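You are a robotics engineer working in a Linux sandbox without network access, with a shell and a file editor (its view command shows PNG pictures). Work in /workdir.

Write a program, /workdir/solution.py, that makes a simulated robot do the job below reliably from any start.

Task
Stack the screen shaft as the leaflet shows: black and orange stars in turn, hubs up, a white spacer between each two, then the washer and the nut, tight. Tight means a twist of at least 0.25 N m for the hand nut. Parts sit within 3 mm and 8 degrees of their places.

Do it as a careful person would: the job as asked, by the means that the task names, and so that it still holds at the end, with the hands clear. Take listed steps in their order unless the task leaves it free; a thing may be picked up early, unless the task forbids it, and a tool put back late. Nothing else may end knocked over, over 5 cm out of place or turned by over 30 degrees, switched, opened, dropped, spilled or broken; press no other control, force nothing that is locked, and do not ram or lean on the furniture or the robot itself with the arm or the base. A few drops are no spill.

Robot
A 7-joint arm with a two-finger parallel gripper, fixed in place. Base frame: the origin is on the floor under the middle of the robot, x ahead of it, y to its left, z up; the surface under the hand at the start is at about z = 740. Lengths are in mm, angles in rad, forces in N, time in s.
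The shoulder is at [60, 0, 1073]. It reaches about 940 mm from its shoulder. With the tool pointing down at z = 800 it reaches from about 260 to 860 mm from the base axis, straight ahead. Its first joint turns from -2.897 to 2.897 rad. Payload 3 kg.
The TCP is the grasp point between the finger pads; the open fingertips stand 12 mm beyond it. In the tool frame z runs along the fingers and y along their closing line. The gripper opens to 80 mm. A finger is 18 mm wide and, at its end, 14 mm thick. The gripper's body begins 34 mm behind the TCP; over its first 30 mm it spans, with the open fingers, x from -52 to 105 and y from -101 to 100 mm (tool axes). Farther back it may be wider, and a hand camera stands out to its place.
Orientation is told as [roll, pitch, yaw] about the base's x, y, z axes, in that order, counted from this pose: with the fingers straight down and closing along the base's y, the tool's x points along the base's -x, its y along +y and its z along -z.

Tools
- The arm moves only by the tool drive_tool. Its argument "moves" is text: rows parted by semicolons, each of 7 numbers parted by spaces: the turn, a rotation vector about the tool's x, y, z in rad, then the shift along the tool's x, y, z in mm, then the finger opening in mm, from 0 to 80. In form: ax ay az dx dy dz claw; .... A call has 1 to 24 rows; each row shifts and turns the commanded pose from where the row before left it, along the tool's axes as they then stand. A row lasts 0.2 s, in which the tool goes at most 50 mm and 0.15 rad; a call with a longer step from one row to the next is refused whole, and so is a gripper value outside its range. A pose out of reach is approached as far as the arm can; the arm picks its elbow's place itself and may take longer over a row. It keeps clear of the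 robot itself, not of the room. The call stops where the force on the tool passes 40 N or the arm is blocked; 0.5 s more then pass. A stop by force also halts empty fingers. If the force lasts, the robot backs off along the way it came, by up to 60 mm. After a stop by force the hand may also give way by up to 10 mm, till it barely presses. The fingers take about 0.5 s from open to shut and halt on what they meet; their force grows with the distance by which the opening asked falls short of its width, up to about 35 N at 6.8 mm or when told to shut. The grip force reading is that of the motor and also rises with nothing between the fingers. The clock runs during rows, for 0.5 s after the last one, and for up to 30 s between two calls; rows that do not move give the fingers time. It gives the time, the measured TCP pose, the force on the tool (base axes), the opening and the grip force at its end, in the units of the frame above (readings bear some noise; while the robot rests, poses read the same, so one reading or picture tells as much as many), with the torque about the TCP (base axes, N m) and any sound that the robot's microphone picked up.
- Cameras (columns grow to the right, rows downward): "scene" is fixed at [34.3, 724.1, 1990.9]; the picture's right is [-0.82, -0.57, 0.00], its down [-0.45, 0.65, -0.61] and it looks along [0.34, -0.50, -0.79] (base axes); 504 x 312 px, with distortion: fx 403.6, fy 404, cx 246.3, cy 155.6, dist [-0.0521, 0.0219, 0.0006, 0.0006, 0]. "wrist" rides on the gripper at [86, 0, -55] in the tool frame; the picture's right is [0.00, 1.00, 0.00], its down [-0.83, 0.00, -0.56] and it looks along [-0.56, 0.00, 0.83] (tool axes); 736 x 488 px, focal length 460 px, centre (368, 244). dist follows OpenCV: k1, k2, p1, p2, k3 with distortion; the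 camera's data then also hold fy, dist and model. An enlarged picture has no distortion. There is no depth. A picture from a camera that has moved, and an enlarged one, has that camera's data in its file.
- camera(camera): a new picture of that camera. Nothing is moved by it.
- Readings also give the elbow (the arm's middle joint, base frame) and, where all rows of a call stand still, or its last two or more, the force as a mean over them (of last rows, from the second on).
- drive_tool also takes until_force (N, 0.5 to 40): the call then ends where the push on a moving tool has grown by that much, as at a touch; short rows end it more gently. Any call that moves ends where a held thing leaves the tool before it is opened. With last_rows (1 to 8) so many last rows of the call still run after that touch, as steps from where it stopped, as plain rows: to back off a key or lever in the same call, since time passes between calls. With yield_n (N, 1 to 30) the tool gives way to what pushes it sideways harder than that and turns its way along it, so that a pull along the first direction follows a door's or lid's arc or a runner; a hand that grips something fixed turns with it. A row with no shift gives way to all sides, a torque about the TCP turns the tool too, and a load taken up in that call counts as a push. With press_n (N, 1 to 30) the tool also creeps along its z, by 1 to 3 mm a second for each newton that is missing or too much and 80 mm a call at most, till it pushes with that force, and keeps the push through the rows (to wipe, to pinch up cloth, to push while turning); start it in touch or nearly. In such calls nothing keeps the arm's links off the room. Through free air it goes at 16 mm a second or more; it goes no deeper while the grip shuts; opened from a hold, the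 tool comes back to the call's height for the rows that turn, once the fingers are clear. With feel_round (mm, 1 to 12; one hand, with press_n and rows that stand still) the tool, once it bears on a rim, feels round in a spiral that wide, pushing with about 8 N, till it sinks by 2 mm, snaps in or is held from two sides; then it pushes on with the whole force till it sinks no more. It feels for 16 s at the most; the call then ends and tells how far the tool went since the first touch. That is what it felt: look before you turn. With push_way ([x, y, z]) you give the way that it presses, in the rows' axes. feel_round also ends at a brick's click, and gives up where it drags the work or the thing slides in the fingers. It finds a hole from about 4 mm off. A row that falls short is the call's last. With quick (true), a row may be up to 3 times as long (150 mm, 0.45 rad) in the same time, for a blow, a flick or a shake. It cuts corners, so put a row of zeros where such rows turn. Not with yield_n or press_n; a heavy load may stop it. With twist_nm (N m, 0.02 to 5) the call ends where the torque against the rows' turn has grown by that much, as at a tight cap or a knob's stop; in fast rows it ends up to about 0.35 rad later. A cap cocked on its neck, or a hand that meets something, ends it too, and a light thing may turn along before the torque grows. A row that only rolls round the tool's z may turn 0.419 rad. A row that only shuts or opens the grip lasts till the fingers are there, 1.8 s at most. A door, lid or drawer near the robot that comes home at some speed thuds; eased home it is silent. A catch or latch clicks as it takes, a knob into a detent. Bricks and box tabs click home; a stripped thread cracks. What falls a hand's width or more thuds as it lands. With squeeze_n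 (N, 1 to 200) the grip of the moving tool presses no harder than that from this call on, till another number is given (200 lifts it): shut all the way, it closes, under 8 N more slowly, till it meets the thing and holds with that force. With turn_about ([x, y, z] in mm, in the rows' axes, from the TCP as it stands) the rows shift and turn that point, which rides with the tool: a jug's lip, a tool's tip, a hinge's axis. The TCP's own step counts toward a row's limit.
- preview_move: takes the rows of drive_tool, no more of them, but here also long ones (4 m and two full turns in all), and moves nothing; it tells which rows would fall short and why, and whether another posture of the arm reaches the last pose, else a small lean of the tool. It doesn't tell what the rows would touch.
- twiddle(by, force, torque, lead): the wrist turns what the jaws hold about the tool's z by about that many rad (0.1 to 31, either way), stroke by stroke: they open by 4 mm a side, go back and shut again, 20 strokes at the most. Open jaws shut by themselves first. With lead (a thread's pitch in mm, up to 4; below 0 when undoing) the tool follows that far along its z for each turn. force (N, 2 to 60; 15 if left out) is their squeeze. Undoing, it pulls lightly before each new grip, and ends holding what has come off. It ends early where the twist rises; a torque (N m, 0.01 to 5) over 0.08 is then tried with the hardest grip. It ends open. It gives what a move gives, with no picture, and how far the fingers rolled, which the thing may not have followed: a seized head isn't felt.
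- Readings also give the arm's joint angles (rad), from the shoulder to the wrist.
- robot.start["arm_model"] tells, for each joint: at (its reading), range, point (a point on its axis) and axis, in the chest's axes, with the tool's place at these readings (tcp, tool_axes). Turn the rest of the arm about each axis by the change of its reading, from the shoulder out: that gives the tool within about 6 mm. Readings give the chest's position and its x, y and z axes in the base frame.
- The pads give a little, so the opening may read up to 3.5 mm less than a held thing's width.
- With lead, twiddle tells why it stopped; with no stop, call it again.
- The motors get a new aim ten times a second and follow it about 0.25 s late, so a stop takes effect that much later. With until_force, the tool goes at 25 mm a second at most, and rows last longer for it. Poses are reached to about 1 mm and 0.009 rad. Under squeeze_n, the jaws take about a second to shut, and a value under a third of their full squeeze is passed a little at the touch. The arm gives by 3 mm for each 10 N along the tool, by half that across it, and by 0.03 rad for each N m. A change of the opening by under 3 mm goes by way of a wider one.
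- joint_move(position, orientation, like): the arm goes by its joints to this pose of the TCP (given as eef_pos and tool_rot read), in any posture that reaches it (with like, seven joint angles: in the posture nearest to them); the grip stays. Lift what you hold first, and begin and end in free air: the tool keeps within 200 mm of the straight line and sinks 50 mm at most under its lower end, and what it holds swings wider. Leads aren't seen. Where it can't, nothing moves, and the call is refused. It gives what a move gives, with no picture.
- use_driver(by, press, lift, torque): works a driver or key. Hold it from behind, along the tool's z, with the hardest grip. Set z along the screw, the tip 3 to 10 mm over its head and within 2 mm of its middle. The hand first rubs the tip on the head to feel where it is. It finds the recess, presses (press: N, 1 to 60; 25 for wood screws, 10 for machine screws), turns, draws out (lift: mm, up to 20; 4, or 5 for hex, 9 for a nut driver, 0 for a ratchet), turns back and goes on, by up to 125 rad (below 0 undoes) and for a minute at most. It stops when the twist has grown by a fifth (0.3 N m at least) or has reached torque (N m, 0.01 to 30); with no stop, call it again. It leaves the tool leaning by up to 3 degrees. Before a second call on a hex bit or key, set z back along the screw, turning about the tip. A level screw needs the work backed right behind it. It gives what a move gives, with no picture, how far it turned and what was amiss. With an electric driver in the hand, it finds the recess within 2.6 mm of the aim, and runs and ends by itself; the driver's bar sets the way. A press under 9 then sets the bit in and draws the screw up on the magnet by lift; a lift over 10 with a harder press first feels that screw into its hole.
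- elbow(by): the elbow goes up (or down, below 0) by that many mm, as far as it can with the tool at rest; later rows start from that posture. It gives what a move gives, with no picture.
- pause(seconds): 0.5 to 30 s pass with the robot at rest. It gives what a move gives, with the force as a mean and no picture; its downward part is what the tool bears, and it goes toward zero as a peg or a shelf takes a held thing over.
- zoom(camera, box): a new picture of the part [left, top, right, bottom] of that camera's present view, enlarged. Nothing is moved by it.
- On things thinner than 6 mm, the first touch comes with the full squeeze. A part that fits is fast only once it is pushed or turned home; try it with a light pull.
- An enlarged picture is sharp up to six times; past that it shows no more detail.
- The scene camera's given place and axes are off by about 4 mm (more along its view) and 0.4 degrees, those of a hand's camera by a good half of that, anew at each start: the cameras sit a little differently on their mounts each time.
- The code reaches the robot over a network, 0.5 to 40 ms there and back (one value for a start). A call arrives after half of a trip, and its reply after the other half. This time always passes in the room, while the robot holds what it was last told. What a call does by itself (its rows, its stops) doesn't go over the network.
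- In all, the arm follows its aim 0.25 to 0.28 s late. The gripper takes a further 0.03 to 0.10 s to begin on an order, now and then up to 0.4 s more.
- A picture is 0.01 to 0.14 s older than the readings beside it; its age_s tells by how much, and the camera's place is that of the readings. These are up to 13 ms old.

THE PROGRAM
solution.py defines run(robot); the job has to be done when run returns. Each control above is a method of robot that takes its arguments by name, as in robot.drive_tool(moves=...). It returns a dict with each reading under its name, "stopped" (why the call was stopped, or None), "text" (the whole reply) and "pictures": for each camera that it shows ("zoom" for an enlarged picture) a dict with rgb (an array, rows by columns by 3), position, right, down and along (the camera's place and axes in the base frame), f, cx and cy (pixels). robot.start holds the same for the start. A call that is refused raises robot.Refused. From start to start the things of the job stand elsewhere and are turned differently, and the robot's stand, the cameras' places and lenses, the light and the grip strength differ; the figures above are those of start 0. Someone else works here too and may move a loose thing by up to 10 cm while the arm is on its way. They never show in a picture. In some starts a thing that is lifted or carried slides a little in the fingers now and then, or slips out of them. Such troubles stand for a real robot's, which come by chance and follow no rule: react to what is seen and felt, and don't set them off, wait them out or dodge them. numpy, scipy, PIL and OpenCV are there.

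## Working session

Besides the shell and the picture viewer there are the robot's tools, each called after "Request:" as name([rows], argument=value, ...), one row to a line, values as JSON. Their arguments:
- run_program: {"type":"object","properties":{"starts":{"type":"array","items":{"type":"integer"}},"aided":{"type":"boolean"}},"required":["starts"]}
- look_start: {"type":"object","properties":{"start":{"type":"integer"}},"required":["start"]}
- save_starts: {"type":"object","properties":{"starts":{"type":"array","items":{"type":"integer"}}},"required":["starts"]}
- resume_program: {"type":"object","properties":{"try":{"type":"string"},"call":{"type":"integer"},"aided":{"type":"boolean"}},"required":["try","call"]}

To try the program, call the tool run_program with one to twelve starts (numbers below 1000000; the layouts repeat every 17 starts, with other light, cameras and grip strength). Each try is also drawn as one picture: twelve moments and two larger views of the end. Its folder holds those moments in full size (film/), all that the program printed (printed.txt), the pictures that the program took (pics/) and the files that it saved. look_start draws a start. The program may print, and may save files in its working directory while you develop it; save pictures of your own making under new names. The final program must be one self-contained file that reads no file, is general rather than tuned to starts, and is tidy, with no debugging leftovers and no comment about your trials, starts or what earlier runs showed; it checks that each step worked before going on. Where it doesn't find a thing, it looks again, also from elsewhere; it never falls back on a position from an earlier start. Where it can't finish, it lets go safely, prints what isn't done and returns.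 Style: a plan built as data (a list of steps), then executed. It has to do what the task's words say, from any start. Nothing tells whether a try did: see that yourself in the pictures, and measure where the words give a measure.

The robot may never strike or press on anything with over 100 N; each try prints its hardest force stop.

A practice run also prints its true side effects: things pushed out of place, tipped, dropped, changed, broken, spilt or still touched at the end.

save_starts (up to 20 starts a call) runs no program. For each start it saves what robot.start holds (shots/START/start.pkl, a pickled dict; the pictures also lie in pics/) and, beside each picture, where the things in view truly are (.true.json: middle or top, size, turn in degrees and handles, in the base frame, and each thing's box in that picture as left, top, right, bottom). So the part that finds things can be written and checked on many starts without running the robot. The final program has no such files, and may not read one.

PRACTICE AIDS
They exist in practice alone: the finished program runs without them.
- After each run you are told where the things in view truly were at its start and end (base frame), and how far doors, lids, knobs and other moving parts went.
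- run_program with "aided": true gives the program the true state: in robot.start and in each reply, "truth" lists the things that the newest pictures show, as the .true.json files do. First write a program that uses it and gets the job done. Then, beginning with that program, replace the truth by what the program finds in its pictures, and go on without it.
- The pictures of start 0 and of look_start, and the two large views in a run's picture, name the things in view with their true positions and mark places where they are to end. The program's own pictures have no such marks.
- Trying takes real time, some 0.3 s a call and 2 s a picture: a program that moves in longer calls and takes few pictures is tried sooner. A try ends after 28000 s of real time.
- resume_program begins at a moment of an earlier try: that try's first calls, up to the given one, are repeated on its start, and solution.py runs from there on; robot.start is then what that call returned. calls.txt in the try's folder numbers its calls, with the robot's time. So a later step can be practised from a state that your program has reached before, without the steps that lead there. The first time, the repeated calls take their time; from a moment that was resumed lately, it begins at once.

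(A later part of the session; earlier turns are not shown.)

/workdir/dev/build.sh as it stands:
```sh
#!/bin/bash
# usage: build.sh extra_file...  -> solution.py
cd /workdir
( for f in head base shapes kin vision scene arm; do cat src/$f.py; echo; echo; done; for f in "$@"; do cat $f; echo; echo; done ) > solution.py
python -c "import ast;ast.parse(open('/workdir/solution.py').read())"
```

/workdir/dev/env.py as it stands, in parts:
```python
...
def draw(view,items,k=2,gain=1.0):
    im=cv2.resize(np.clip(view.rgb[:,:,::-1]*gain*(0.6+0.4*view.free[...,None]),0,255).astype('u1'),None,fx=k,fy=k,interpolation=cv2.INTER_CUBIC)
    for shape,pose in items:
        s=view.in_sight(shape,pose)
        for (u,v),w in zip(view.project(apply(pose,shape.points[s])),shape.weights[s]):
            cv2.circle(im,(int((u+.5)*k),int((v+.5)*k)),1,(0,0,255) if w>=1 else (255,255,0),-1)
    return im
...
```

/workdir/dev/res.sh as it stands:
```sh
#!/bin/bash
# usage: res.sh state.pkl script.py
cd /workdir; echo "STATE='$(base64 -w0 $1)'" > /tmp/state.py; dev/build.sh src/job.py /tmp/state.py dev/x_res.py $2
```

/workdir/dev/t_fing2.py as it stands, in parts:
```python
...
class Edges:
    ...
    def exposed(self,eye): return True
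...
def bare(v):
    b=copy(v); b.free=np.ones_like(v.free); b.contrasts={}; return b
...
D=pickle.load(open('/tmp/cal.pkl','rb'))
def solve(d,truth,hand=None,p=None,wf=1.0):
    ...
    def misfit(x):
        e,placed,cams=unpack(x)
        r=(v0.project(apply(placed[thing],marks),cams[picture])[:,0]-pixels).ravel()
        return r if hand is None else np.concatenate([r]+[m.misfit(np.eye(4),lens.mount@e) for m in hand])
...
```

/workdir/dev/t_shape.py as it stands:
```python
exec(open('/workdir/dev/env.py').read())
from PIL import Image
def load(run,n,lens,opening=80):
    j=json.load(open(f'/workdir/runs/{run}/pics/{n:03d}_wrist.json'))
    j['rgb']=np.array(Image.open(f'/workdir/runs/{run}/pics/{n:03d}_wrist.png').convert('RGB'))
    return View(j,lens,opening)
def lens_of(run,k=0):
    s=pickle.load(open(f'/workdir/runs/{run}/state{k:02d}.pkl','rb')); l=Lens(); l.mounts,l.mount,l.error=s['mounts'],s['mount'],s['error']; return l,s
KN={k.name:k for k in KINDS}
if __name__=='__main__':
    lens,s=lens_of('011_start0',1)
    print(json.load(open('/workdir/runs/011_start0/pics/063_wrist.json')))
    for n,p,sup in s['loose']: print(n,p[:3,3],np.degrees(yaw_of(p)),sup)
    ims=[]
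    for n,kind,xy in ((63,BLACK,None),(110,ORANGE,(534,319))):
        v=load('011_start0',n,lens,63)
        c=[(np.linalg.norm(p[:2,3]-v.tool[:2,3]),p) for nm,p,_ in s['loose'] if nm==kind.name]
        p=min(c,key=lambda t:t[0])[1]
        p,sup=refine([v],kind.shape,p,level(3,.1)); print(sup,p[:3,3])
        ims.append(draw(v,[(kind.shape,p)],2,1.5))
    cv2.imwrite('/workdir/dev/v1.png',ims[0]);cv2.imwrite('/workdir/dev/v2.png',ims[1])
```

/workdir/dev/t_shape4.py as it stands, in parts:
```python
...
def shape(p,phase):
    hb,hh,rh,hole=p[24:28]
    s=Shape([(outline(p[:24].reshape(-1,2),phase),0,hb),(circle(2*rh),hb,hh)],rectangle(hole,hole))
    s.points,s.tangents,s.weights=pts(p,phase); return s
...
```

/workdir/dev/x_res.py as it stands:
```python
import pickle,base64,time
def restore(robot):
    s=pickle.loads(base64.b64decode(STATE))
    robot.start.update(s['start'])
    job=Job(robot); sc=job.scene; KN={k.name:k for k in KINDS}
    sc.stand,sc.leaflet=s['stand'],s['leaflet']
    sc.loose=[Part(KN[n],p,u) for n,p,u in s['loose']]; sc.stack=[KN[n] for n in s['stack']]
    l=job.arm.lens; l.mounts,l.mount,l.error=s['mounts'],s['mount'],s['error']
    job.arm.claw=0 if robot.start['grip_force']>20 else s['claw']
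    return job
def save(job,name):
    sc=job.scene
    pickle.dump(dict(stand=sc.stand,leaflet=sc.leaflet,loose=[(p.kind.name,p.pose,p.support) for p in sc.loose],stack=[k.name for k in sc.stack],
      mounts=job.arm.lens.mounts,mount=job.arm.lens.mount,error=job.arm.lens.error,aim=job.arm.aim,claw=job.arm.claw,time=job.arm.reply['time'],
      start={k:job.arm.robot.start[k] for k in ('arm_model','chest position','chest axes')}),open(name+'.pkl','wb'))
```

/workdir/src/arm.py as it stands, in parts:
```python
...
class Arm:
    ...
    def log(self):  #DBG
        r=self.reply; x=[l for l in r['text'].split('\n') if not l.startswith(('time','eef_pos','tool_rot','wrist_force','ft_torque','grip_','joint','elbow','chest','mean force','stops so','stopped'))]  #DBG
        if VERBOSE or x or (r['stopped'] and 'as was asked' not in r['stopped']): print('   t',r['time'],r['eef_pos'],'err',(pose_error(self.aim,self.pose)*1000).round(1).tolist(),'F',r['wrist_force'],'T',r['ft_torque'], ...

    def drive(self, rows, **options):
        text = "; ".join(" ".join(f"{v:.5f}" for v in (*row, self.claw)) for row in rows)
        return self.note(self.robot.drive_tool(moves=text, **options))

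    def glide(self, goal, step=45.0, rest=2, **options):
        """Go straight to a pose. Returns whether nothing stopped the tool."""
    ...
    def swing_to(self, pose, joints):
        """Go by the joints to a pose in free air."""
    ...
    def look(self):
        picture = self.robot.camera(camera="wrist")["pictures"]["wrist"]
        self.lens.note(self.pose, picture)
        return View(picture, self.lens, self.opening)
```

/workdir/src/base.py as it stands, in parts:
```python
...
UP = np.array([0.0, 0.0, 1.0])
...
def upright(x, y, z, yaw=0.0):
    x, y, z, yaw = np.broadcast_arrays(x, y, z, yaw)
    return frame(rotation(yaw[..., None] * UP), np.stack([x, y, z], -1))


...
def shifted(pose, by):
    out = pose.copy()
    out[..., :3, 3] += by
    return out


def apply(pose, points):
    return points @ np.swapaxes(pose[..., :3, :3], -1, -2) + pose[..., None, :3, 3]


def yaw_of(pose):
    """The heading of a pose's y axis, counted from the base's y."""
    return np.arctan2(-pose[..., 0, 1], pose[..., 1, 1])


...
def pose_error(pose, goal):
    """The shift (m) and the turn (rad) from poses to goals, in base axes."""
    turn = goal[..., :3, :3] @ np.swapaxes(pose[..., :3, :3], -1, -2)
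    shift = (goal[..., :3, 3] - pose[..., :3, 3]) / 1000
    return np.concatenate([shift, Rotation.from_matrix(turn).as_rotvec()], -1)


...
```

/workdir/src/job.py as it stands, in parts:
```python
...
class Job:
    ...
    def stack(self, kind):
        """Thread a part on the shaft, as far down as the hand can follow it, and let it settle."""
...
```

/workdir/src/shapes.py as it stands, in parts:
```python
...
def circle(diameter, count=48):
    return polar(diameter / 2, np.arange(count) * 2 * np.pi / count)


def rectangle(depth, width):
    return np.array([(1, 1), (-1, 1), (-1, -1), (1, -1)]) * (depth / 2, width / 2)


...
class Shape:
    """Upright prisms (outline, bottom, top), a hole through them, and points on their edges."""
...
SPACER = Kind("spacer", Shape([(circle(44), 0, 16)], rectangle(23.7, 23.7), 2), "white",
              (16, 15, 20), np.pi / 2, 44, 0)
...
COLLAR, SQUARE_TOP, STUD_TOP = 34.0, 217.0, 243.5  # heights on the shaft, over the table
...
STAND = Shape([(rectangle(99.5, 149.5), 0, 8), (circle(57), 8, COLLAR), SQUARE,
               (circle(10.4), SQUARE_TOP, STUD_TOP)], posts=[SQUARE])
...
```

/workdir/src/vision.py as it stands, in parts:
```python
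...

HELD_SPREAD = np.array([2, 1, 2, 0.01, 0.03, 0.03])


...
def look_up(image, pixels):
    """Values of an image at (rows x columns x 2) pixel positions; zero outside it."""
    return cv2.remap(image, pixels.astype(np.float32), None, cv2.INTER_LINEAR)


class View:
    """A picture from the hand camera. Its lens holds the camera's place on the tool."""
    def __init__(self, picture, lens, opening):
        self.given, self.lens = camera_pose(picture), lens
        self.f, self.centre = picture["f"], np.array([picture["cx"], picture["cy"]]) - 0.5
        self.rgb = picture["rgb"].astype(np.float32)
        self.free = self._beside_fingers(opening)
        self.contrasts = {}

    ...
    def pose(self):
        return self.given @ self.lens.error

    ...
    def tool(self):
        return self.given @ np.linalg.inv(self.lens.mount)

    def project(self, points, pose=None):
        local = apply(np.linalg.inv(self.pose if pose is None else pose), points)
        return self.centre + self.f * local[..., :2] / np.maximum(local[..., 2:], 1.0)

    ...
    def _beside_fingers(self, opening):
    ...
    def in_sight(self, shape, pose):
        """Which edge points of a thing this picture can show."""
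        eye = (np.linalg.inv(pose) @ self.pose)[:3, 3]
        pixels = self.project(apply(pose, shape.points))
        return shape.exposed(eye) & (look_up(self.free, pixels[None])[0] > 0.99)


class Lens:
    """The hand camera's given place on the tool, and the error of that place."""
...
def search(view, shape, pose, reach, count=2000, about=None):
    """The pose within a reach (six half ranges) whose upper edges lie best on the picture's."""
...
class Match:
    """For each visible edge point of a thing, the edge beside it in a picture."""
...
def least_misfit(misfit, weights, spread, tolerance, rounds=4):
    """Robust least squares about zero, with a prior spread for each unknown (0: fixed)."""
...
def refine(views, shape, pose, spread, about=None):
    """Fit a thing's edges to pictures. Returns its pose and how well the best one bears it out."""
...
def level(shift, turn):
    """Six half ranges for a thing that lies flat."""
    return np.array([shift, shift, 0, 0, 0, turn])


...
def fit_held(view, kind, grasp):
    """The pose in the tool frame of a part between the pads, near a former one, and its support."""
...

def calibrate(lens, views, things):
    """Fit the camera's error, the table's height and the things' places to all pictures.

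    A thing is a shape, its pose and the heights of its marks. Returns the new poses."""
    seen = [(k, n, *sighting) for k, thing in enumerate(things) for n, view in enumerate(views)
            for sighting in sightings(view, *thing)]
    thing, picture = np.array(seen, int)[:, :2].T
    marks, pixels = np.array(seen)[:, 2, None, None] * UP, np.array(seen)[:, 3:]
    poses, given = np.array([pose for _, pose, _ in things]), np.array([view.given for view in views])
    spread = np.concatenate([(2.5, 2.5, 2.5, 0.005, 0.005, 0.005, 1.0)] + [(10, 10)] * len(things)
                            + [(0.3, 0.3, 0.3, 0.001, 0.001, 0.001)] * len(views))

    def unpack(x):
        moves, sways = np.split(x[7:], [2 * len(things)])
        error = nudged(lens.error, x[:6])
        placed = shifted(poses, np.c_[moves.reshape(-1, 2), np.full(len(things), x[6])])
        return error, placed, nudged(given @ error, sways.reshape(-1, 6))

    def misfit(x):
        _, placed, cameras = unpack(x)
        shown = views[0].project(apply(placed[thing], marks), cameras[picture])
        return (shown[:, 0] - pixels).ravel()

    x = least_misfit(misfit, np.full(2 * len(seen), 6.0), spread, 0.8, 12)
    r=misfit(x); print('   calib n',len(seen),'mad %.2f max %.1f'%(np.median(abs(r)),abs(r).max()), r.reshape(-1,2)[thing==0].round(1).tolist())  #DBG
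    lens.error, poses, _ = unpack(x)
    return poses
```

View /workdir/dev/v1.png

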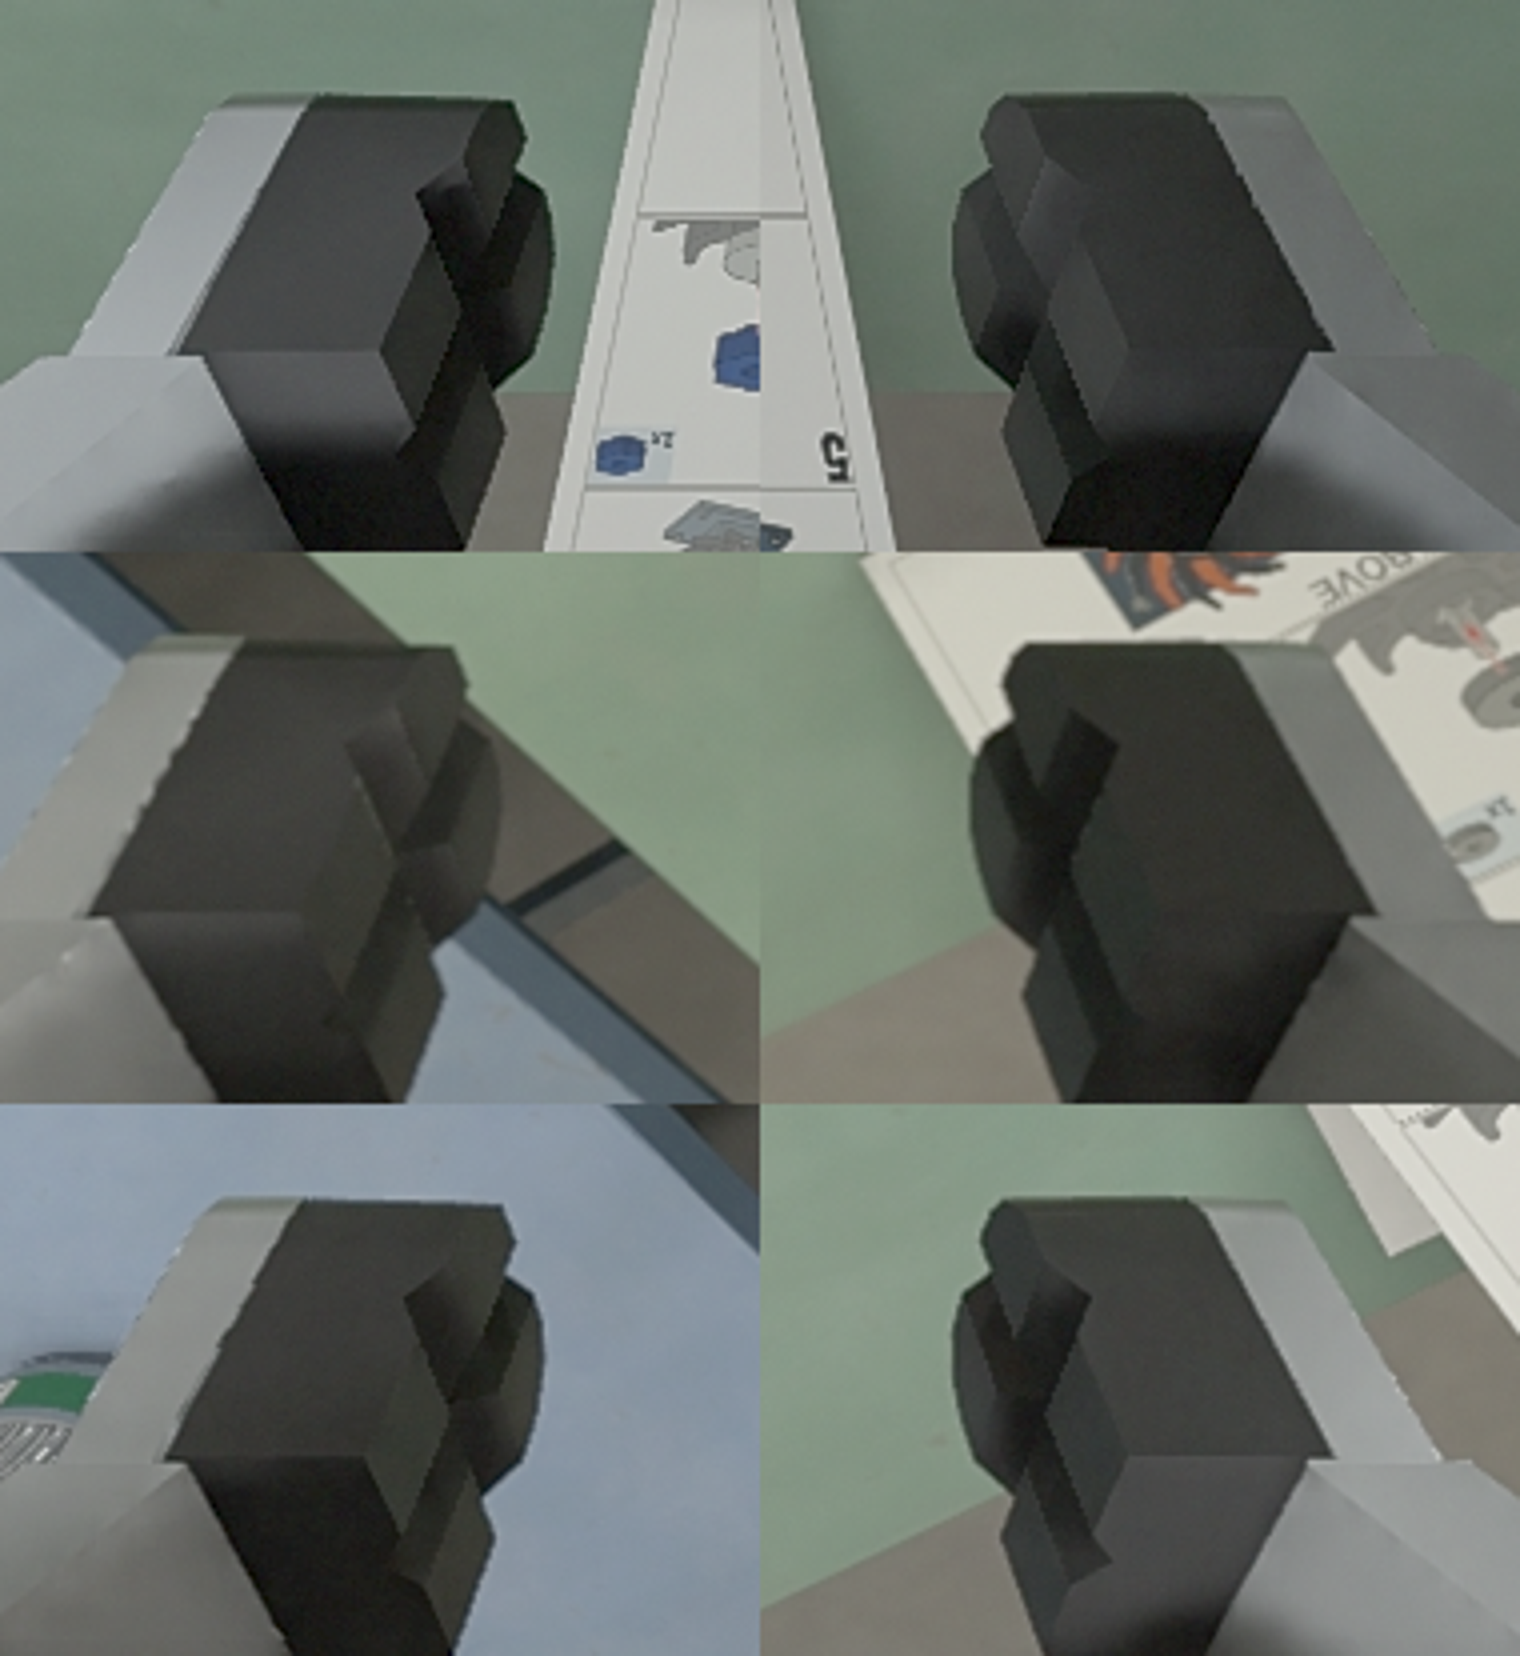

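```bash
cd /workdir; cat > dev/t_fing3.py <<'E'
exec(open('/workdir/dev/t_fing2.py').read().split("if __name__=='__main__':\n  p=")[0])
for d in D:
    d['lens']=Lens(); d['lens'].mount=d['mount']; x,(e,pl,_)=solve(d,True); d['lens'].error=e; d['x']=x
    d['views']=[bare(View(q,d['lens'],80)) for q in d['pics'][:3]]
def back(v,px,x=9):
    cam=v.lens.mount@v.lens.error; r=cam[:3,:3]@np.r_[(np.array(px)-v.centre)/v.f,1]; return cam[:3,3]+r*(x-cam[0,3])/r[0]
if __name__=='__main__':
  v=D[0]['views'][1]
  for n,px in (('tip',(138.3,373.8)),('rear',(104,437.5)),('tipR',(598.2,373.8)),('rearR',(632.7,437)),('out1',(60+205/4-.5,350+118/4-.5)),('out2',(60+72/4-.5,350+352/4-.5))): print(n,back(v,px))
E
python dev/t_fing3.py
```

```text
tip [  9.   -48.9    7.59]
rear [  9.   -49.12  -7.4 ]
tipR [ 9.   49.34  7.33]
rearR [ 9.   49.55 -7.54]
out1 [  9.   -54.15   6.22]
out2 [  9.   -54.07  -7.39]
```

```bash
cd /workdir; cat > dev/t_fing4.py <<'E'
exec(open('/workdir/dev/t_fing3.py').read().split("if __name__=='__main__':\n  v=")[0])
def model(p,w=80):
    tip,pad,outer,rear=p; x=9
    L=[((x,2.5,tip),(x,8.5,tip)),((x,pad,5.5),(x,pad,-6.5)),((x,outer,5.5),(x,outer,-6.5)),((x,7,rear),(x,13,rear))]
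    return Edges([[(a,s*(w/2+b),c) for a,b,c in l] for l in L for s in (-1,1)])
p=np.array([7.45,9.2,14.1,-7.45]); M=model(p)
R=[];B=[]
for s,d in enumerate(D):
    rr=[];bb=[];ss=[]
    for v in d['views']:
        about=v.pose@upright(0,0,95.)
        q=search(v,M,v.tool,np.array([3,3,4,0,0,.005]),1000,about)
        q,sup=refine([v],M,q,np.array([2,2,2,0,0,.005]),about); m=Match(v,M,q,2.5)
        r=m.misfit(q); ss.append(sup)
        rr.append([np.average(r[k::8],weights=m.weights[k::8]+1e-6) for k in range(8)]+[m.weights[k::8].mean() for k in range(8)])
        bb.append((q@np.linalg.inv(np.eye(4)))[:3,3]-v.tool[:3,3]); bb[-1]=v.tool[:3,:3].T@bb[-1]
    R.append(np.mean(rr,0)); B.append(np.mean(bb,0))
    print(s,'lens',d['x'][:3],'tcp shift',B[-1],'sd',np.std(bb,0),np.round(ss,2))
print(np.mean(B,0),np.std(B,0)); print(np.mean(R,0)); print(np.std(R,0))
v=D[0]['views'][0]; cv2.imwrite('dev/v1.png',draw(v,[(M,v.tool)],3,1.8)[1000:,200:2000])
E
time python dev/t_fing4.py
```

```text
0 lens [-0.06  0.89 -3.81] tcp shift [ 0.31  0.17 -0.18] sd [0.   0.02 0.04] [0.81 0.82 0.81]
1 lens [ 0.38  0.73 -1.45] tcp shift [0.24 0.07 0.26] sd [0.02 0.   0.02] [0.81 0.79 0.84]
2 lens [0.61 1.98 2.9 ] tcp shift [-1.51  0.48  1.73] sd [1.66 1.1  1.26] [0.83 0.83 0.66]
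3 lens [ 2.26  1.43 -1.28] tcp shift [-1.15  0.52  1.28] sd [1.74 1.07 1.36] [0.85 0.82 0.66]
4 lens [0.42 1.46 1.  ] tcp shift [0.05 0.16 0.21] sd [0.03 0.02 0.03] [0.83 0.79 0.81]
5 lens [ 0.   -1.9  -2.72] tcp shift [ 0.17  0.1  -0.06] sd [0.01 0.01 0.01] [0.8  0.79 0.79]
6 lens [-0.79  1.77 -2.61] tcp shift [0.18 0.08 0.02] sd [0.04 0.02 0.02] [0.83 0.78 0.87]
7 lens [ 1.72 -0.03 -2.27] tcp shift [-1.37  0.35  1.53] sd [1.8  1.08 1.32] [0.7  0.84 0.85]
8 lens [-0.71  0.62 -1.78] tcp shift [-1.08  0.67  1.43] sd [1.77 1.12 1.32] [0.74 0.8  0.8 ]
9 lens [-0.05 -0.58  0.55] tcp shift [-1.27  0.82  0.63] sd [1.75 1.11 1.22] [0.79 0.74 0.67]
10 lens [-0.9   1.61 -3.07] tcp shift [-0.6  -0.24  1.25] sd [0.02 0.02 0.02] [0.88 0.85 0.85]
11 lens [-2.3  -0.96 -1.64] tcp shift [ 0.27 -0.06 -0.04] sd [0.03 0.02 0.01] [0.83 0.81 0.85]
12 lens [ 0.08  0.81 -2.52] tcp shift [-0.2  -0.03  0.3 ] sd [0.01 0.   0.01] [0.84 0.85 0.83]
13 lens [-0.78  0.14 -2.26] tcp shift [-0.28  0.09  0.78] sd [0.02 0.02 0.01] [0.83 0.81 0.83]
14 lens [-0.53  2.38  0.35] tcp shift [-0.79  0.91  1.46] sd [1.69 1.12 1.32] [0.83 0.8  0.64]
15 lens [ 0.41 -0.11  2.06] tcp shift [-0.61  0.61  0.94] sd [1.73 1.09 1.24] [0.83 0.73 0.65]
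16 lens [-1.95  0.05 -6.21] tcp shift [-0.38  0.1   0.81] sd [0.03 0.   0.02] [0.83 0.83 0.86]
[-0.47  0.28  0.73] [0.61 0.32 0.62]
[ 0.36 -0.16  0.03 -0.08  0.02  0.21 -0.91  1.26  0.98  0.99  0.86  0.99  0.89  0.86  0.64  0.47]
[0.27 0.06 0.12 0.07 0.08 0.12 0.3  0.21 0.01 0.   0.15 0.   0.06 0.06 0.07 0.1 ]
real	0m21.333s
user	0m19.141s
sys	0m2.255s
```

View /workdir/dev/v1.png

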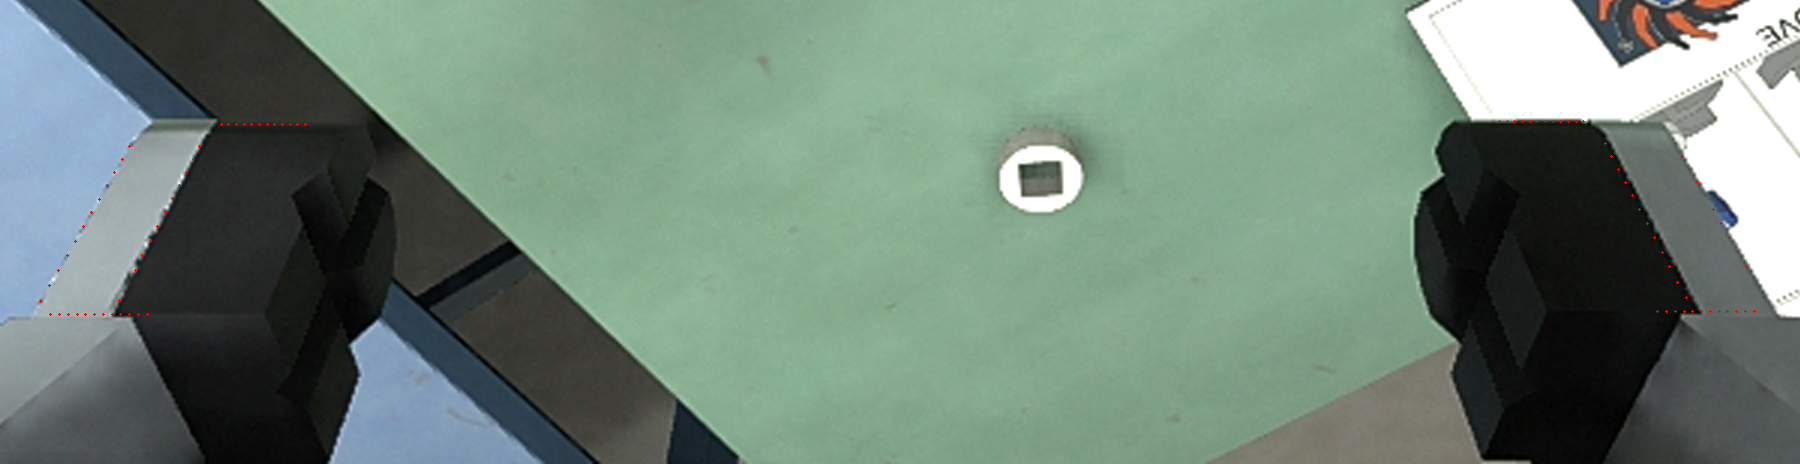

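```bash
cd /workdir; cat > dev/t_fing5.py <<'E'
exec(open('/workdir/dev/t_fing3.py').read().split("if __name__=='__main__':\n  v=")[0])
def model(p,w=80):
    tip,pad,outer,rear=p; x=9
    L=[((x,2.5,tip),(x,8.5,tip)),((x,pad,5.5),(x,pad,-6.5)),((x,outer,5.5),(x,outer,-6.5)),((x,6.5,rear),(x,9,rear))]
    return Edges([[(a,s*(w/2+b),c) for a,b,c in l] for l in L for s in (-1,1)])
M=model([7.45,9.2,14.1,-7.45]); MK=np.array([(9,-49.2,7.45),(9,49.2,7.45)])
B=[]
for s,d in enumerate(D):
    l0=Lens(); l0.mount=d['mount']; px=[]
    for pic in d['pics']:
        v=bare(View(pic,l0,80)); about=v.pose@upright(0,0,95.)
        q=search(v,M,v.tool,np.array([5,5,8,0,0,.008]),4000,about)
        q,sup=refine([v],M,q,np.array([2,2,2,0,0,.005]),about); px.append(v.project(apply(q,MK)))
    px=np.array(px); d['px']=np.median(px,0); bad=(abs(px-d['px']).max((1,2))>1).sum()
    v=d['views'][0]; cam=v.lens.mount@v.lens.error
    x=least_misfit(lambda x:(v.project(MK+x,cam)-d['px']).ravel(),np.full(4,10.),np.full(3,5.),10); B.append(x)
    print(s,bad,len(px),x,(v.project(MK+x,cam)-d['px']).ravel())
print(np.mean(B,0),np.median(B,0),np.std(B,0))
class H:
    def __init__(s,d): s.d=d; s.weights=np.ones(4)
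    def misfit(s,pose,cam): return (s.d['views'][0].project(MK+np.mean(B,0),cam)-s.d['px']).ravel()
for name,wf in (('none',None),('w3',3),('w10',10)):
    E=[]
    for s,d in enumerate(D):
        x,(e,pl,_)=solve(d,False,None if wf is None else [H(d)],wf=wf)
        tcp=lambda e:np.linalg.inv(d['mount']@e)[:3,3]
        E.append(np.r_[x[7:9],x[6],x[:3]-d['x'][:3]])
    print(name,'rms',np.sqrt(np.mean(np.square(E),0)),'max',np.abs(E).max(0),'mean',np.mean(E,0))
E
time python dev/t_fing5.py
```

```text
0 6 7 [-3.29  2.38  2.6 ] [-0.81 -1.05 -0.07  0.98]
1 3 7 [-3.38  2.45  2.53] [-0.86  0.5  -0.08 -0.6 ]
2 4 7 [-3.7   1.8   3.28] [-1.1  -1.63  0.19  1.68]
3 6 7 [-3.52  1.85  2.96] [-0.9  -0.86  0.07  0.84]
4 7 7 [-6.27  0.14  4.83] [-1.52  0.05  1.38 -0.31]
5 3 7 [ 0.18  0.09 -0.09] [ 0.    0.12  0.   -0.12]
6 3 7 [0.21 0.08 0.03] [ 0.   -0.12  0.    0.12]
7 7 7 [-0.34 -0.42  0.43] [ 0.    1.23  0.02 -1.22]
8 4 7 [-3.46  2.05  3.13] [-0.93 -1.66  0.06  1.73]
9 6 6 [-1.9   1.03  0.76] [-0.17 -0.72 -0.01  0.6 ]
10 1 6 [-0.61 -0.24  1.26] [-0.03 -0.5   0.06  0.58]
11 6 6 [-1.91 -1.08  1.04] [ 0.01 -0.19  0.2   0.11]
12 6 6 [-1.76  0.9   1.43] [-0.21 -0.68  0.02  0.66]
13 0 6 [-0.29  0.09  0.76] [-0.02  0.06  0.01 -0.03]
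14 6 6 [0.23 0.12 0.45] [ 0.    0.61 -0.   -0.6 ]
15 3 6 [-2.87  1.88  2.48] [-0.73 -1.77  0.02  1.81]
16 0 6 [-0.35  0.11  0.78] [-0.02 -0.08  0.01  0.11]
[-1.94  0.78  1.69] [-1.9   0.14  1.26] [1.8  1.06 1.34]
none rms [0.31 0.45 0.39 0.1  0.2  0.37] max [0.61 1.05 0.85 0.22 0.42 0.93] mean [ 0.06 -0.12 -0.27  0.02 -0.14  0.02]
w3 rms [0.3  0.45 0.4  0.33 0.33 0.53] max [0.54 1.07 0.99 0.95 0.67 1.09] mean [ 0.05 -0.15 -0.18 -0.09  0.01  0.16]
w10 rms [0.33 0.58 0.42 0.92 0.7  1.47] max [0.53 1.5  1.03 2.18 1.42 2.47] mean [ 0.06 -0.14 -0.18  0.17  0.18  0.51]
real	1m1.530s
user	0m57.473s
sys	0m5.782s
```

```bash
cd /workdir; cat > dev/t_fing6.py <<'E'
exec(open('/workdir/dev/t_fing3.py').read().split("if __name__=='__main__':\n  v=")[0])
PAD_CORNERS=np.array([(9,-49.2,7.45),(9,49.2,7.45)])
def pad_corners(views):
    """Pixels at which pictures show the outer corners of the open fingers' dark pads."""
    light = np.mean([np.log(view.rgb.mean(2) + 10) for view in views], 0)
    lens, along = views[0].lens, np.linspace(0, 1, 12)[:, None]
    grid = np.stack(np.meshgrid(*[np.linspace(-1, 1, 41)] * 2), -1).reshape(-1, 1, 2)
    found = []
    for corner in PAD_CORNERS:
        inward = np.array([(0, -np.sign(corner[1]), 0), (0, 0, -1)])
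        edges = corner + np.vstack([(1 + 6 * along) * inward[0], (2 + 12 * along) * inward[1]])
        across = np.repeat(inward[::-1], len(along), 0)
        shift = np.zeros(2)
        for reach, depth in ((36, 1.0), (4, 0.2)):
            tries = shift + reach * grid
            inner, outer = (look_up(light, tries + views[0].project(edges + d * across, lens.mount))
                            for d in (depth, -depth))
            shift = tries[(outer - inner - 0.5 * inner * (reach > 4)).mean(1).argmax(), 0]
        found.append(views[0].project(corner[None], lens.mount)[0] + shift)
    return np.array(found)
MK=PAD_CORNERS; B=[]
for s,d in enumerate(D):
    l0=Lens(); l0.mount=d['mount']; vs=[View(pic,l0,80) for pic in d['pics']]
    d['px']=pad_corners(vs); two=pad_corners(vs[:3])-pad_corners(vs[3:])
    v=d['views'][0]; cam=v.lens.mount@v.lens.error
    x=least_misfit(lambda x:(v.project(MK+x,cam)-d['px']).ravel(),np.full(4,10.),np.full(3,5.),10); B.append(x)
    print(s,x,(v.project(MK+x,cam)-d['px']).ravel(),two.ravel())
print(np.mean(B,0),np.median(B,0),np.std(B,0))
class H:
    def __init__(s,d): s.d=d; s.weights=np.ones(4)
    def misfit(s,pose,cam): return (s.d['views'][0].project(MK+np.mean(B,0),cam)-s.d['px']).ravel()
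for name,wf in (('none',None),('w3',3),('w10',10)):
    E=[]
    for s,d in enumerate(D):
        x,(e,pl,_)=solve(d,False,None if wf is None else [H(d)],wf=wf)
        E.append(np.r_[x[7:9],x[6],x[:3]-d['x'][:3]])
    print(name,'rms',np.sqrt(np.mean(np.square(E),0)),'max',np.abs(E).max(0),'mean',np.mean(E,0))
E
time python dev/t_fing6.py
```

```text
0 [ 0.26  0.25 -0.06] [ 0.    0.05  0.   -0.05] [ 0.6 -0.2 -0.2  0. ]
1 [ 0.35  0.22 -0.07] [ 0.    1.05  0.   -1.05] [ 0.6  0.   0.  -1.4]
2 [-0.21 -0.32  0.69] [-0.   -0.23  0.03  0.26] [ 0.2 -0.2  0.   0. ]
3 [ 0.09 -0.33  0.35] [ 0.   -0.37  0.01  0.38] [0.  0.  0.2 0.4]
4 [0.08 0.18 0.13] [-0.   -0.11 -0.    0.11] [-0.2  0.   0.   0. ]
5 [-0.18  0.11  0.17] [-0.    0.03  0.   -0.03] [ 0.   0.2  0.  -0. ]
6 [0.08 0.2  0.06] [-0.   -0.24 -0.    0.24] [0.2 0.  0.  0. ]
7 [-0.21 -0.54  0.67] [ 0.01 -0.26  0.03  0.28] [ 0.  -0.2  0.   0. ]
8 [ 0.11 -0.04  0.55] [-0.   -0.6   0.    0.62] [-0.2  0.   0.   0. ]
9 [-0.19  0.1  -0.15] [-0.    0.01  0.   -0.  ] [-0.  0.  0.  0.]
10 [-0.72 -0.22  1.41] [-0.04 -0.49  0.08  0.58] [0. 0. 0. 0.]
11 [0.19 0.15 0.06] [ 0.   -0.32  0.    0.32] [0. 0. 0. 0.]
12 [-0.29  0.01  0.41] [-0.01 -0.15  0.01  0.15] [ 0.   0.  -0.2  0. ]
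13 [-0.42  0.13  0.93] [-0.03 -0.08  0.02  0.12] [-0.2  0.  -0.2  0. ]
14 [0.58 0.26 0.4 ] [ 0.   -0.04 -0.    0.04] [-0.6  0.   0.   0. ]
15 [ 0.6  -0.17  0.01] [-0.01 -0.26  0.    0.25] [ 0.2 -0.4  0.   0. ]
16 [-0.54  0.3   0.94] [-0.04 -0.09  0.01  0.13] [0. 0. 0. 0.]
[-0.03  0.02  0.38] [0.08 0.11 0.35] [0.36 0.24 0.42]
none rms [0.31 0.45 0.39 0.1  0.2  0.37] max [0.61 1.05 0.85 0.22 0.42 0.93] mean [ 0.06 -0.12 -0.27  0.02 -0.14  0.02]
w3 rms [0.29 0.4  0.32 0.29 0.23 0.41] max [0.56 0.97 0.78 0.68 0.57 0.83] mean [ 0.05 -0.13 -0.18  0.04 -0.03  0.06]
w10 rms [0.29 0.4  0.32 0.33 0.25 0.45] max [0.55 0.98 0.79 0.73 0.61 1.03] mean [ 0.05 -0.15 -0.17  0.06 -0.01  0.07]
real	0m9.765s
user	0m10.330s
sys	0m1.177s
```

```bash
cd /workdir; python - <<'E'
s=open('src/vision.py').read()
s=s.replace("""        self.free = self._beside_fingers(opening)
""","""        self.opening, self.free = opening, self._beside_fingers(opening)
""")
s=s.replace("""        pixels = self.project(apply(pose, shape.points))
        return shape.exposed(eye) & (look_up(self.free, pixels[None])[0] > 0.99)
""","""        points = apply(pose, shape.points)
        pixels, sideways = self.project(points), apply(np.linalg.inv(self.tool), points)[:, 1]
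        inside = (np.abs(pixels - self.centre) < self.centre - 4).all(1)
        clear = (look_up(self.free, pixels[None])[0] > 0.99) | (np.abs(sideways) < self.opening / 2 + 1)
        return shape.exposed(eye) & inside & clear
""")
s=s.replace("def calibrate(lens, views, things):",'''def pad_corners(views):
    """Pixels at which pictures show the outer corners of the open fingers' dark pads."""
    light = np.mean([np.log(view.rgb.mean(2) + 10) for view in views], 0)
    view, along = views[0], np.linspace(0, 1, 12)[:, None]
    grid = np.stack(np.meshgrid(*[np.linspace(-1, 1, 41)] * 2), -1).reshape(-1, 1, 2)
    pixels = view.project(PAD_CORNERS, view.lens.mount)
    for corner, pixel in zip(PAD_CORNERS, pixels):
        inward = np.array([(0, -np.sign(corner[1]), 0), (0, 0, -1)])
        edges = corner + np.vstack([(1 + 6 * along) * inward[0], (2 + 12 * along) * inward[1]])
        across, shift = np.repeat(inward[::-1], len(along), 0), np.zeros(2)
        for reach, depth, darkness in ((36, 1.0, 1.5), (4, 0.2, 1.0)):
            tries = shift + reach * grid
            inner, outer = (look_up(light, tries + view.project(edges + d * across, view.lens.mount))
                            for d in (depth, -depth))
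            shift = tries[(outer - darkness * inner).mean(1).argmax(), 0]
        pixel += shift
    return pixels


def calibrate(lens, views, things):''')
s=s.replace("""    poses, given = np.array([pose for _, pose, _ in things]), np.array([view.given for view in views])
""","""    poses, given = np.array([pose for _, pose, _ in things]), np.array([view.given for view in views])
    pixels = np.vstack([pixels, pad_corners(views)])
""")
s=s.replace("""        _, placed, cameras = unpack(x)
        shown = views[0].project(apply(placed[thing], marks), cameras[picture])
        return (shown[:, 0] - pixels).ravel()

    x = least_misfit(misfit, np.full(2 * len(seen), 6.0), spread, 0.8, 12)
    r=misfit(x); print('   calib n',len(seen),'mad %.2f max %.1f'%(np.median(abs(r)),abs(r).max()), r.reshape(-1,2)[thing==0].round(1).tolist())  #DBG
""","""        error, placed, cameras = unpack(x)
        shown = views[0].project(apply(placed[thing], marks), cameras[picture])[:, 0]
        return (np.vstack([shown, views[0].project(PAD_CORNERS, lens.mount @ error)]) - pixels).ravel()

    x = least_misfit(misfit, np.full(pixels.size, 6.0), spread, 0.8, 20)
    r=misfit(x); print('   calib n',len(seen),'mad %.2f max %.1f'%(np.median(abs(r)),abs(r).max()), r[-4:].round(1))  #DBG
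""")
s=s.replace("HELD_SPREAD = np.array([2, 1, 2, 0.01, 0.03, 0.03])","HELD_SPREAD = np.array([2, 1, 2, 0.01, 0.03, 0.03])\nPAD_CORNERS = np.array([(9, -49.2, 7.8), (9, 49.2, 7.8)])")
open('src/vision.py','w').write(s)
E
cat > /tmp/v.py <<'E'
exec(open('/workdir/dev/t_shape.py').read().split("if __name__")[0])
import re
for run in ('012_start0','012_start2'):
    lens,s=lens_of(run,0)
    fs=sorted(int(f[-13:-10]) for f in glob.glob(f'/workdir/runs/{run}/pics/*_wrist.png'))
    vs=[load(run,n,lens,80) for n in fs[1:7]]
    lens.error=np.eye(4)
    things=[(STAND,s['stand'],(COLLAR,SQUARE_TOP))]+[(KN[n].shape,p,(KN[n].shape.height,)) for n,p,_ in s['loose']]
    stand=calibrate(lens,vs,things)[0]; print(stand[:3,3],lens.error[:3,3])
    lines=[l for l in open(f'/workdir/runs/{run}/printed.txt') if re.match(r'   (look|held|seat)',l)]
    for n,l in zip(fs[7:],lines):
        w=l.split(); k=KN[' '.join(w[1:3]) if w[2]=='star' else w[1]]
        if w[0]=='held':
            v=load(run,n,lens,float(w[-1])); t=v.tool
            best=None
            for yaw in (np.arange(0,k.period,.15) if k.period else [0]):
                g0=np.linalg.inv(t)@upright(*t[:2,3],t[2,3]-14-k.shoulder,yaw)
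                q=search(v,k.shape,t@g0,np.array([2,1,6,0,0,.08]),600,t)
                r=refine([v],k.shape,q,HELD_SPREAD,t)
                if best is None or r[1]>best[1]: best=r
            g=np.linalg.inv(t)@best[0]
            print(n,k.name,g[:3,3]-(0,0,14+k.shoulder),'tilt',np.degrees(g[:2,2]),round(best[1],2))
        if w[0]=='seat':
            v=load(run,n,lens,k.width+18)
            top=Shape([(rectangle(22,22),205,213.5),(rectangle(17,17),213.5,217),(circle(9.4),217,243.5)],gap=1)
            q,sup=refine([v],top,search(v,top,stand,level(2,.02),400),level(2,.03)); print('      top',q[:2,3],np.degrees(yaw_of(q)).round(1),round(sup,2))
            if run=='012_start2' and n<120: cv2.imwrite('dev/v1.png',draw(v,[(top,q)],5,1.8)[700:1500,1400:2300])
E
python /tmp/v.py
```

```text
   calib n 55 mad 0.06 max 0.8 [-0.4  0.4  0.1  0.2]
[590.38 -49.7  739.76] [-0.42  0.97 -3.16]
31 washer [-5.91 -0.19 -0.66] tilt [25.19  0.21] 0.91
51 spacer [-3.8  -0.19  1.19] tilt [9.63 0.4 ] 0.86
73 black star [ 0.93 -0.15 -0.8 ] tilt [-0.03  0.06] 0.92
      top [590.57 -49.79] 0.0 0.84
97 spacer [ 0.63  0.18 -1.25] tilt [ 0.89 -0.83] 0.9
      top [590.37 -49.84] -0.2 0.84
120 orange star [-0.57 -0.04 -1.38] tilt [-0.12 -0.15] 0.94
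      top [590.63 -49.65] 0.1 0.87
143 spacer [-4.39 -0.15  1.47] tilt [16.89 -0.09] 0.97
      top [590.71 -49.51] 0.1 0.84
165 black star [ 0.51 -0.07 -1.12] tilt [-0.25 -0.04] 0.93
      top [590.29 -49.77] 0.4 0.73
187 spacer [-0.22  0.01 -0.94] tilt [0.78 0.09] 0.92
   calib n 48 mad 0.08 max 0.8 [-0.2 -0.2  0.1 -0.1]
[ 589.97 -100.63  739.8 ] [1.09 2.15 2.62]
31 spacer [ 0.4   0.04 -0.68] tilt [0.96 0.04] 0.91
51 washer [ 1.37  0.08 -0.67] tilt [-0.32 -0.  ] 0.88
72 spacer [-3.62 -0.05  2.24] tilt [9.7  0.26] 0.85
94 black star [ 0.23  0.01 -0.55] tilt [-0.19  0.09] 0.94
      top [ 589.96 -100.45] -0.0 0.72
117 spacer [-1.35  0.03  0.32] tilt [0.79 0.21] 0.92
      top [ 590.18 -100.52] -0.1 0.81
140 orange star [-0.5   0.04 -1.61] tilt [ 0.17 -0.  ] 0.93
      top [ 589.91 -100.63] -0.1 0.84
163 spacer [ 0.45 -0.09  4.04] tilt [0.19 0.38] 0.81
      top [ 589.53 -100.56] -0.0 0.74
185 black star [-1.66 -0.01 -0.16] tilt [-0.09  0.15] 0.93
      top [ 589.83 -100.63] 0.6 0.66
207 spacer [ 0.19 -0.1   4.16] tilt [0.1  0.37] 0.81
      top [ 589.78 -100.45] 0.1 0.76
228 orange star [-0.16  0.08 -1.1 ] tilt [ 0.18 -0.08] 0.91
      top [ 589.97 -100.48] 0.1 0.8
248 spacer [3.39 1.13 7.57] tilt [-6.44 -0.08] 0.08
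      top [ 590.25 -100.24] 0.0 0.77
269 black star [0.16 0.33 6.55] tilt [0.06 0.48] 0.15
      top [ 592.74 -100.5 ] 3.0 0.17
291 washer [-2.04 -1.31 -4.21] tilt [-0.04 -0.27] 0.06
```

View /workdir/dev/v1.png

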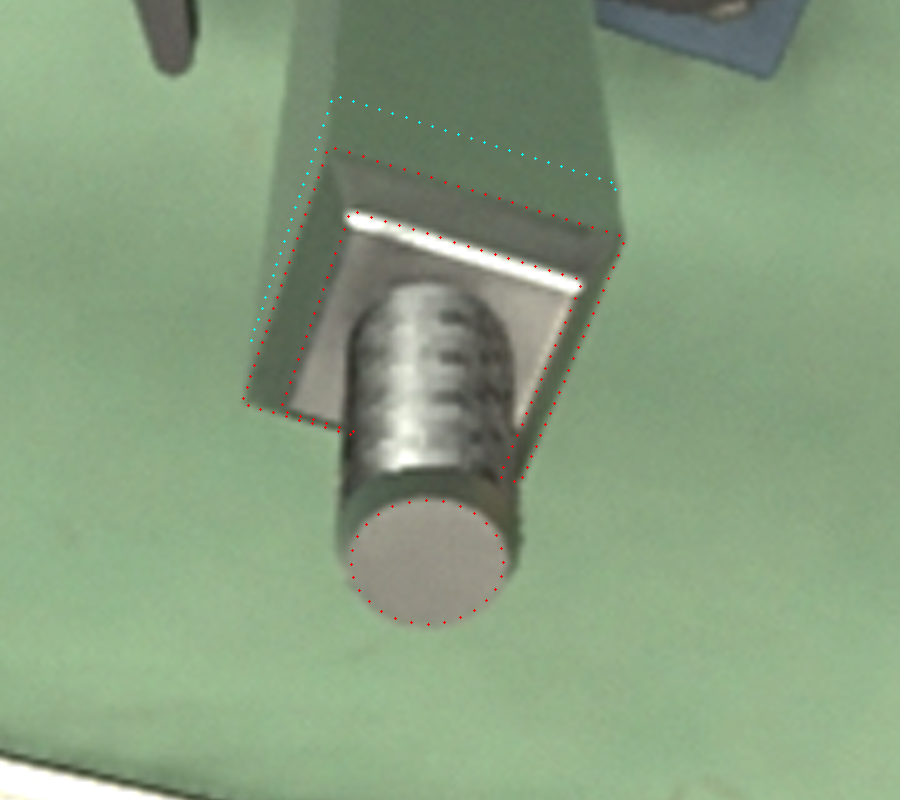

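```bash
cd /workdir; cat > /tmp/v.py <<'E'
exec(open('/workdir/dev/t_shape.py').read().split("if __name__")[0])
for run,k in (('012_start0',6),('012_start2',10)):
    lens,s=lens_of(run,0)
    fs=sorted(int(f[-13:-10]) for f in glob.glob(f'/workdir/runs/{run}/pics/*_wrist.png'))
    vs=[load(run,n,lens,80) for n in fs[1:7]]
    lens.error=np.eye(4)
    things=[(STAND,s['stand'],(COLLAR,SQUARE_TOP))]+[(KN[n].shape,p,(KN[n].shape.height,)) for n,p,_ in s['loose']]
    stand=calibrate(lens,vs,things)[0]
    _,s=lens_of(run,k); s['error']=lens.error; s['stand']=upright(*stand[:3,3]); pickle.dump(s,open(f'/tmp/{run}.pkl','wb'))
E
python /tmp/v.py
cat > /tmp/e.py <<'E'
VERBOSE=False
def run(robot):
    job=restore(robot); arm=job.arm; sc=job.scene
    grasp,sup=fit_held(arm.look(),SPACER,np.linalg.inv(arm.pose)@upright(590,-50,992.,0)); 
    arm.swing_to(shifted(arm.pose,30*UP),arm.joints)
    def at(z,off=(0,0),yaw=0): return sc.stand@upright(off[0],off[1],z,yaw)@np.linalg.inv(grasp)
    rel=lambda:((arm.pose@grasp)[:3,3]-sc.stand[:3,3]).round(1).tolist()
    for method in ('press','feel'):
      for off,yaw in (((0,0),0),((2,0),0),((0,-2),0),((0,2),0),((-2,-2),0),((0,0),.07),((1,1),-.07)):
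        arm.glide(at(224,off,yaw)); p0=rel(); t0=arm.reply['time']
        ok=arm.glide(at(200,off,yaw),until_force=5); p1=rel(); txt=''
        if not ok:
            if method=='press': arm.drive(np.zeros((10,6)),press_n=6,yield_n=2)
            else: arm.drive(np.zeros((3,6)),press_n=8,feel_round=3); 
        r=arm.reply
        print(method,off,yaw,p0,ok,p1,'->',rel(),r['wrist_force'],round(r['time']-t0,1))
        arm.aim=arm.pose; arm.glide(shifted(arm.pose,(1035-arm.pose[2,3])*UP)); arm.swing_to(at(275),arm.joints)
        g2,sup=fit_held(arm.look(),SPACER,grasp); print('       moved',(1000*pose_error(grasp,g2)).round(1),round(sup,2)); grasp=g2
E
dev/res.sh /tmp/012_start0.pkl /tmp/e.py
```

```text
   calib n 55 mad 0.06 max 0.8 [-0.4  0.4  0.1  0.2]
   calib n 48 mad 0.08 max 0.8 [-0.2 -0.2  0.1 -0.1]
```

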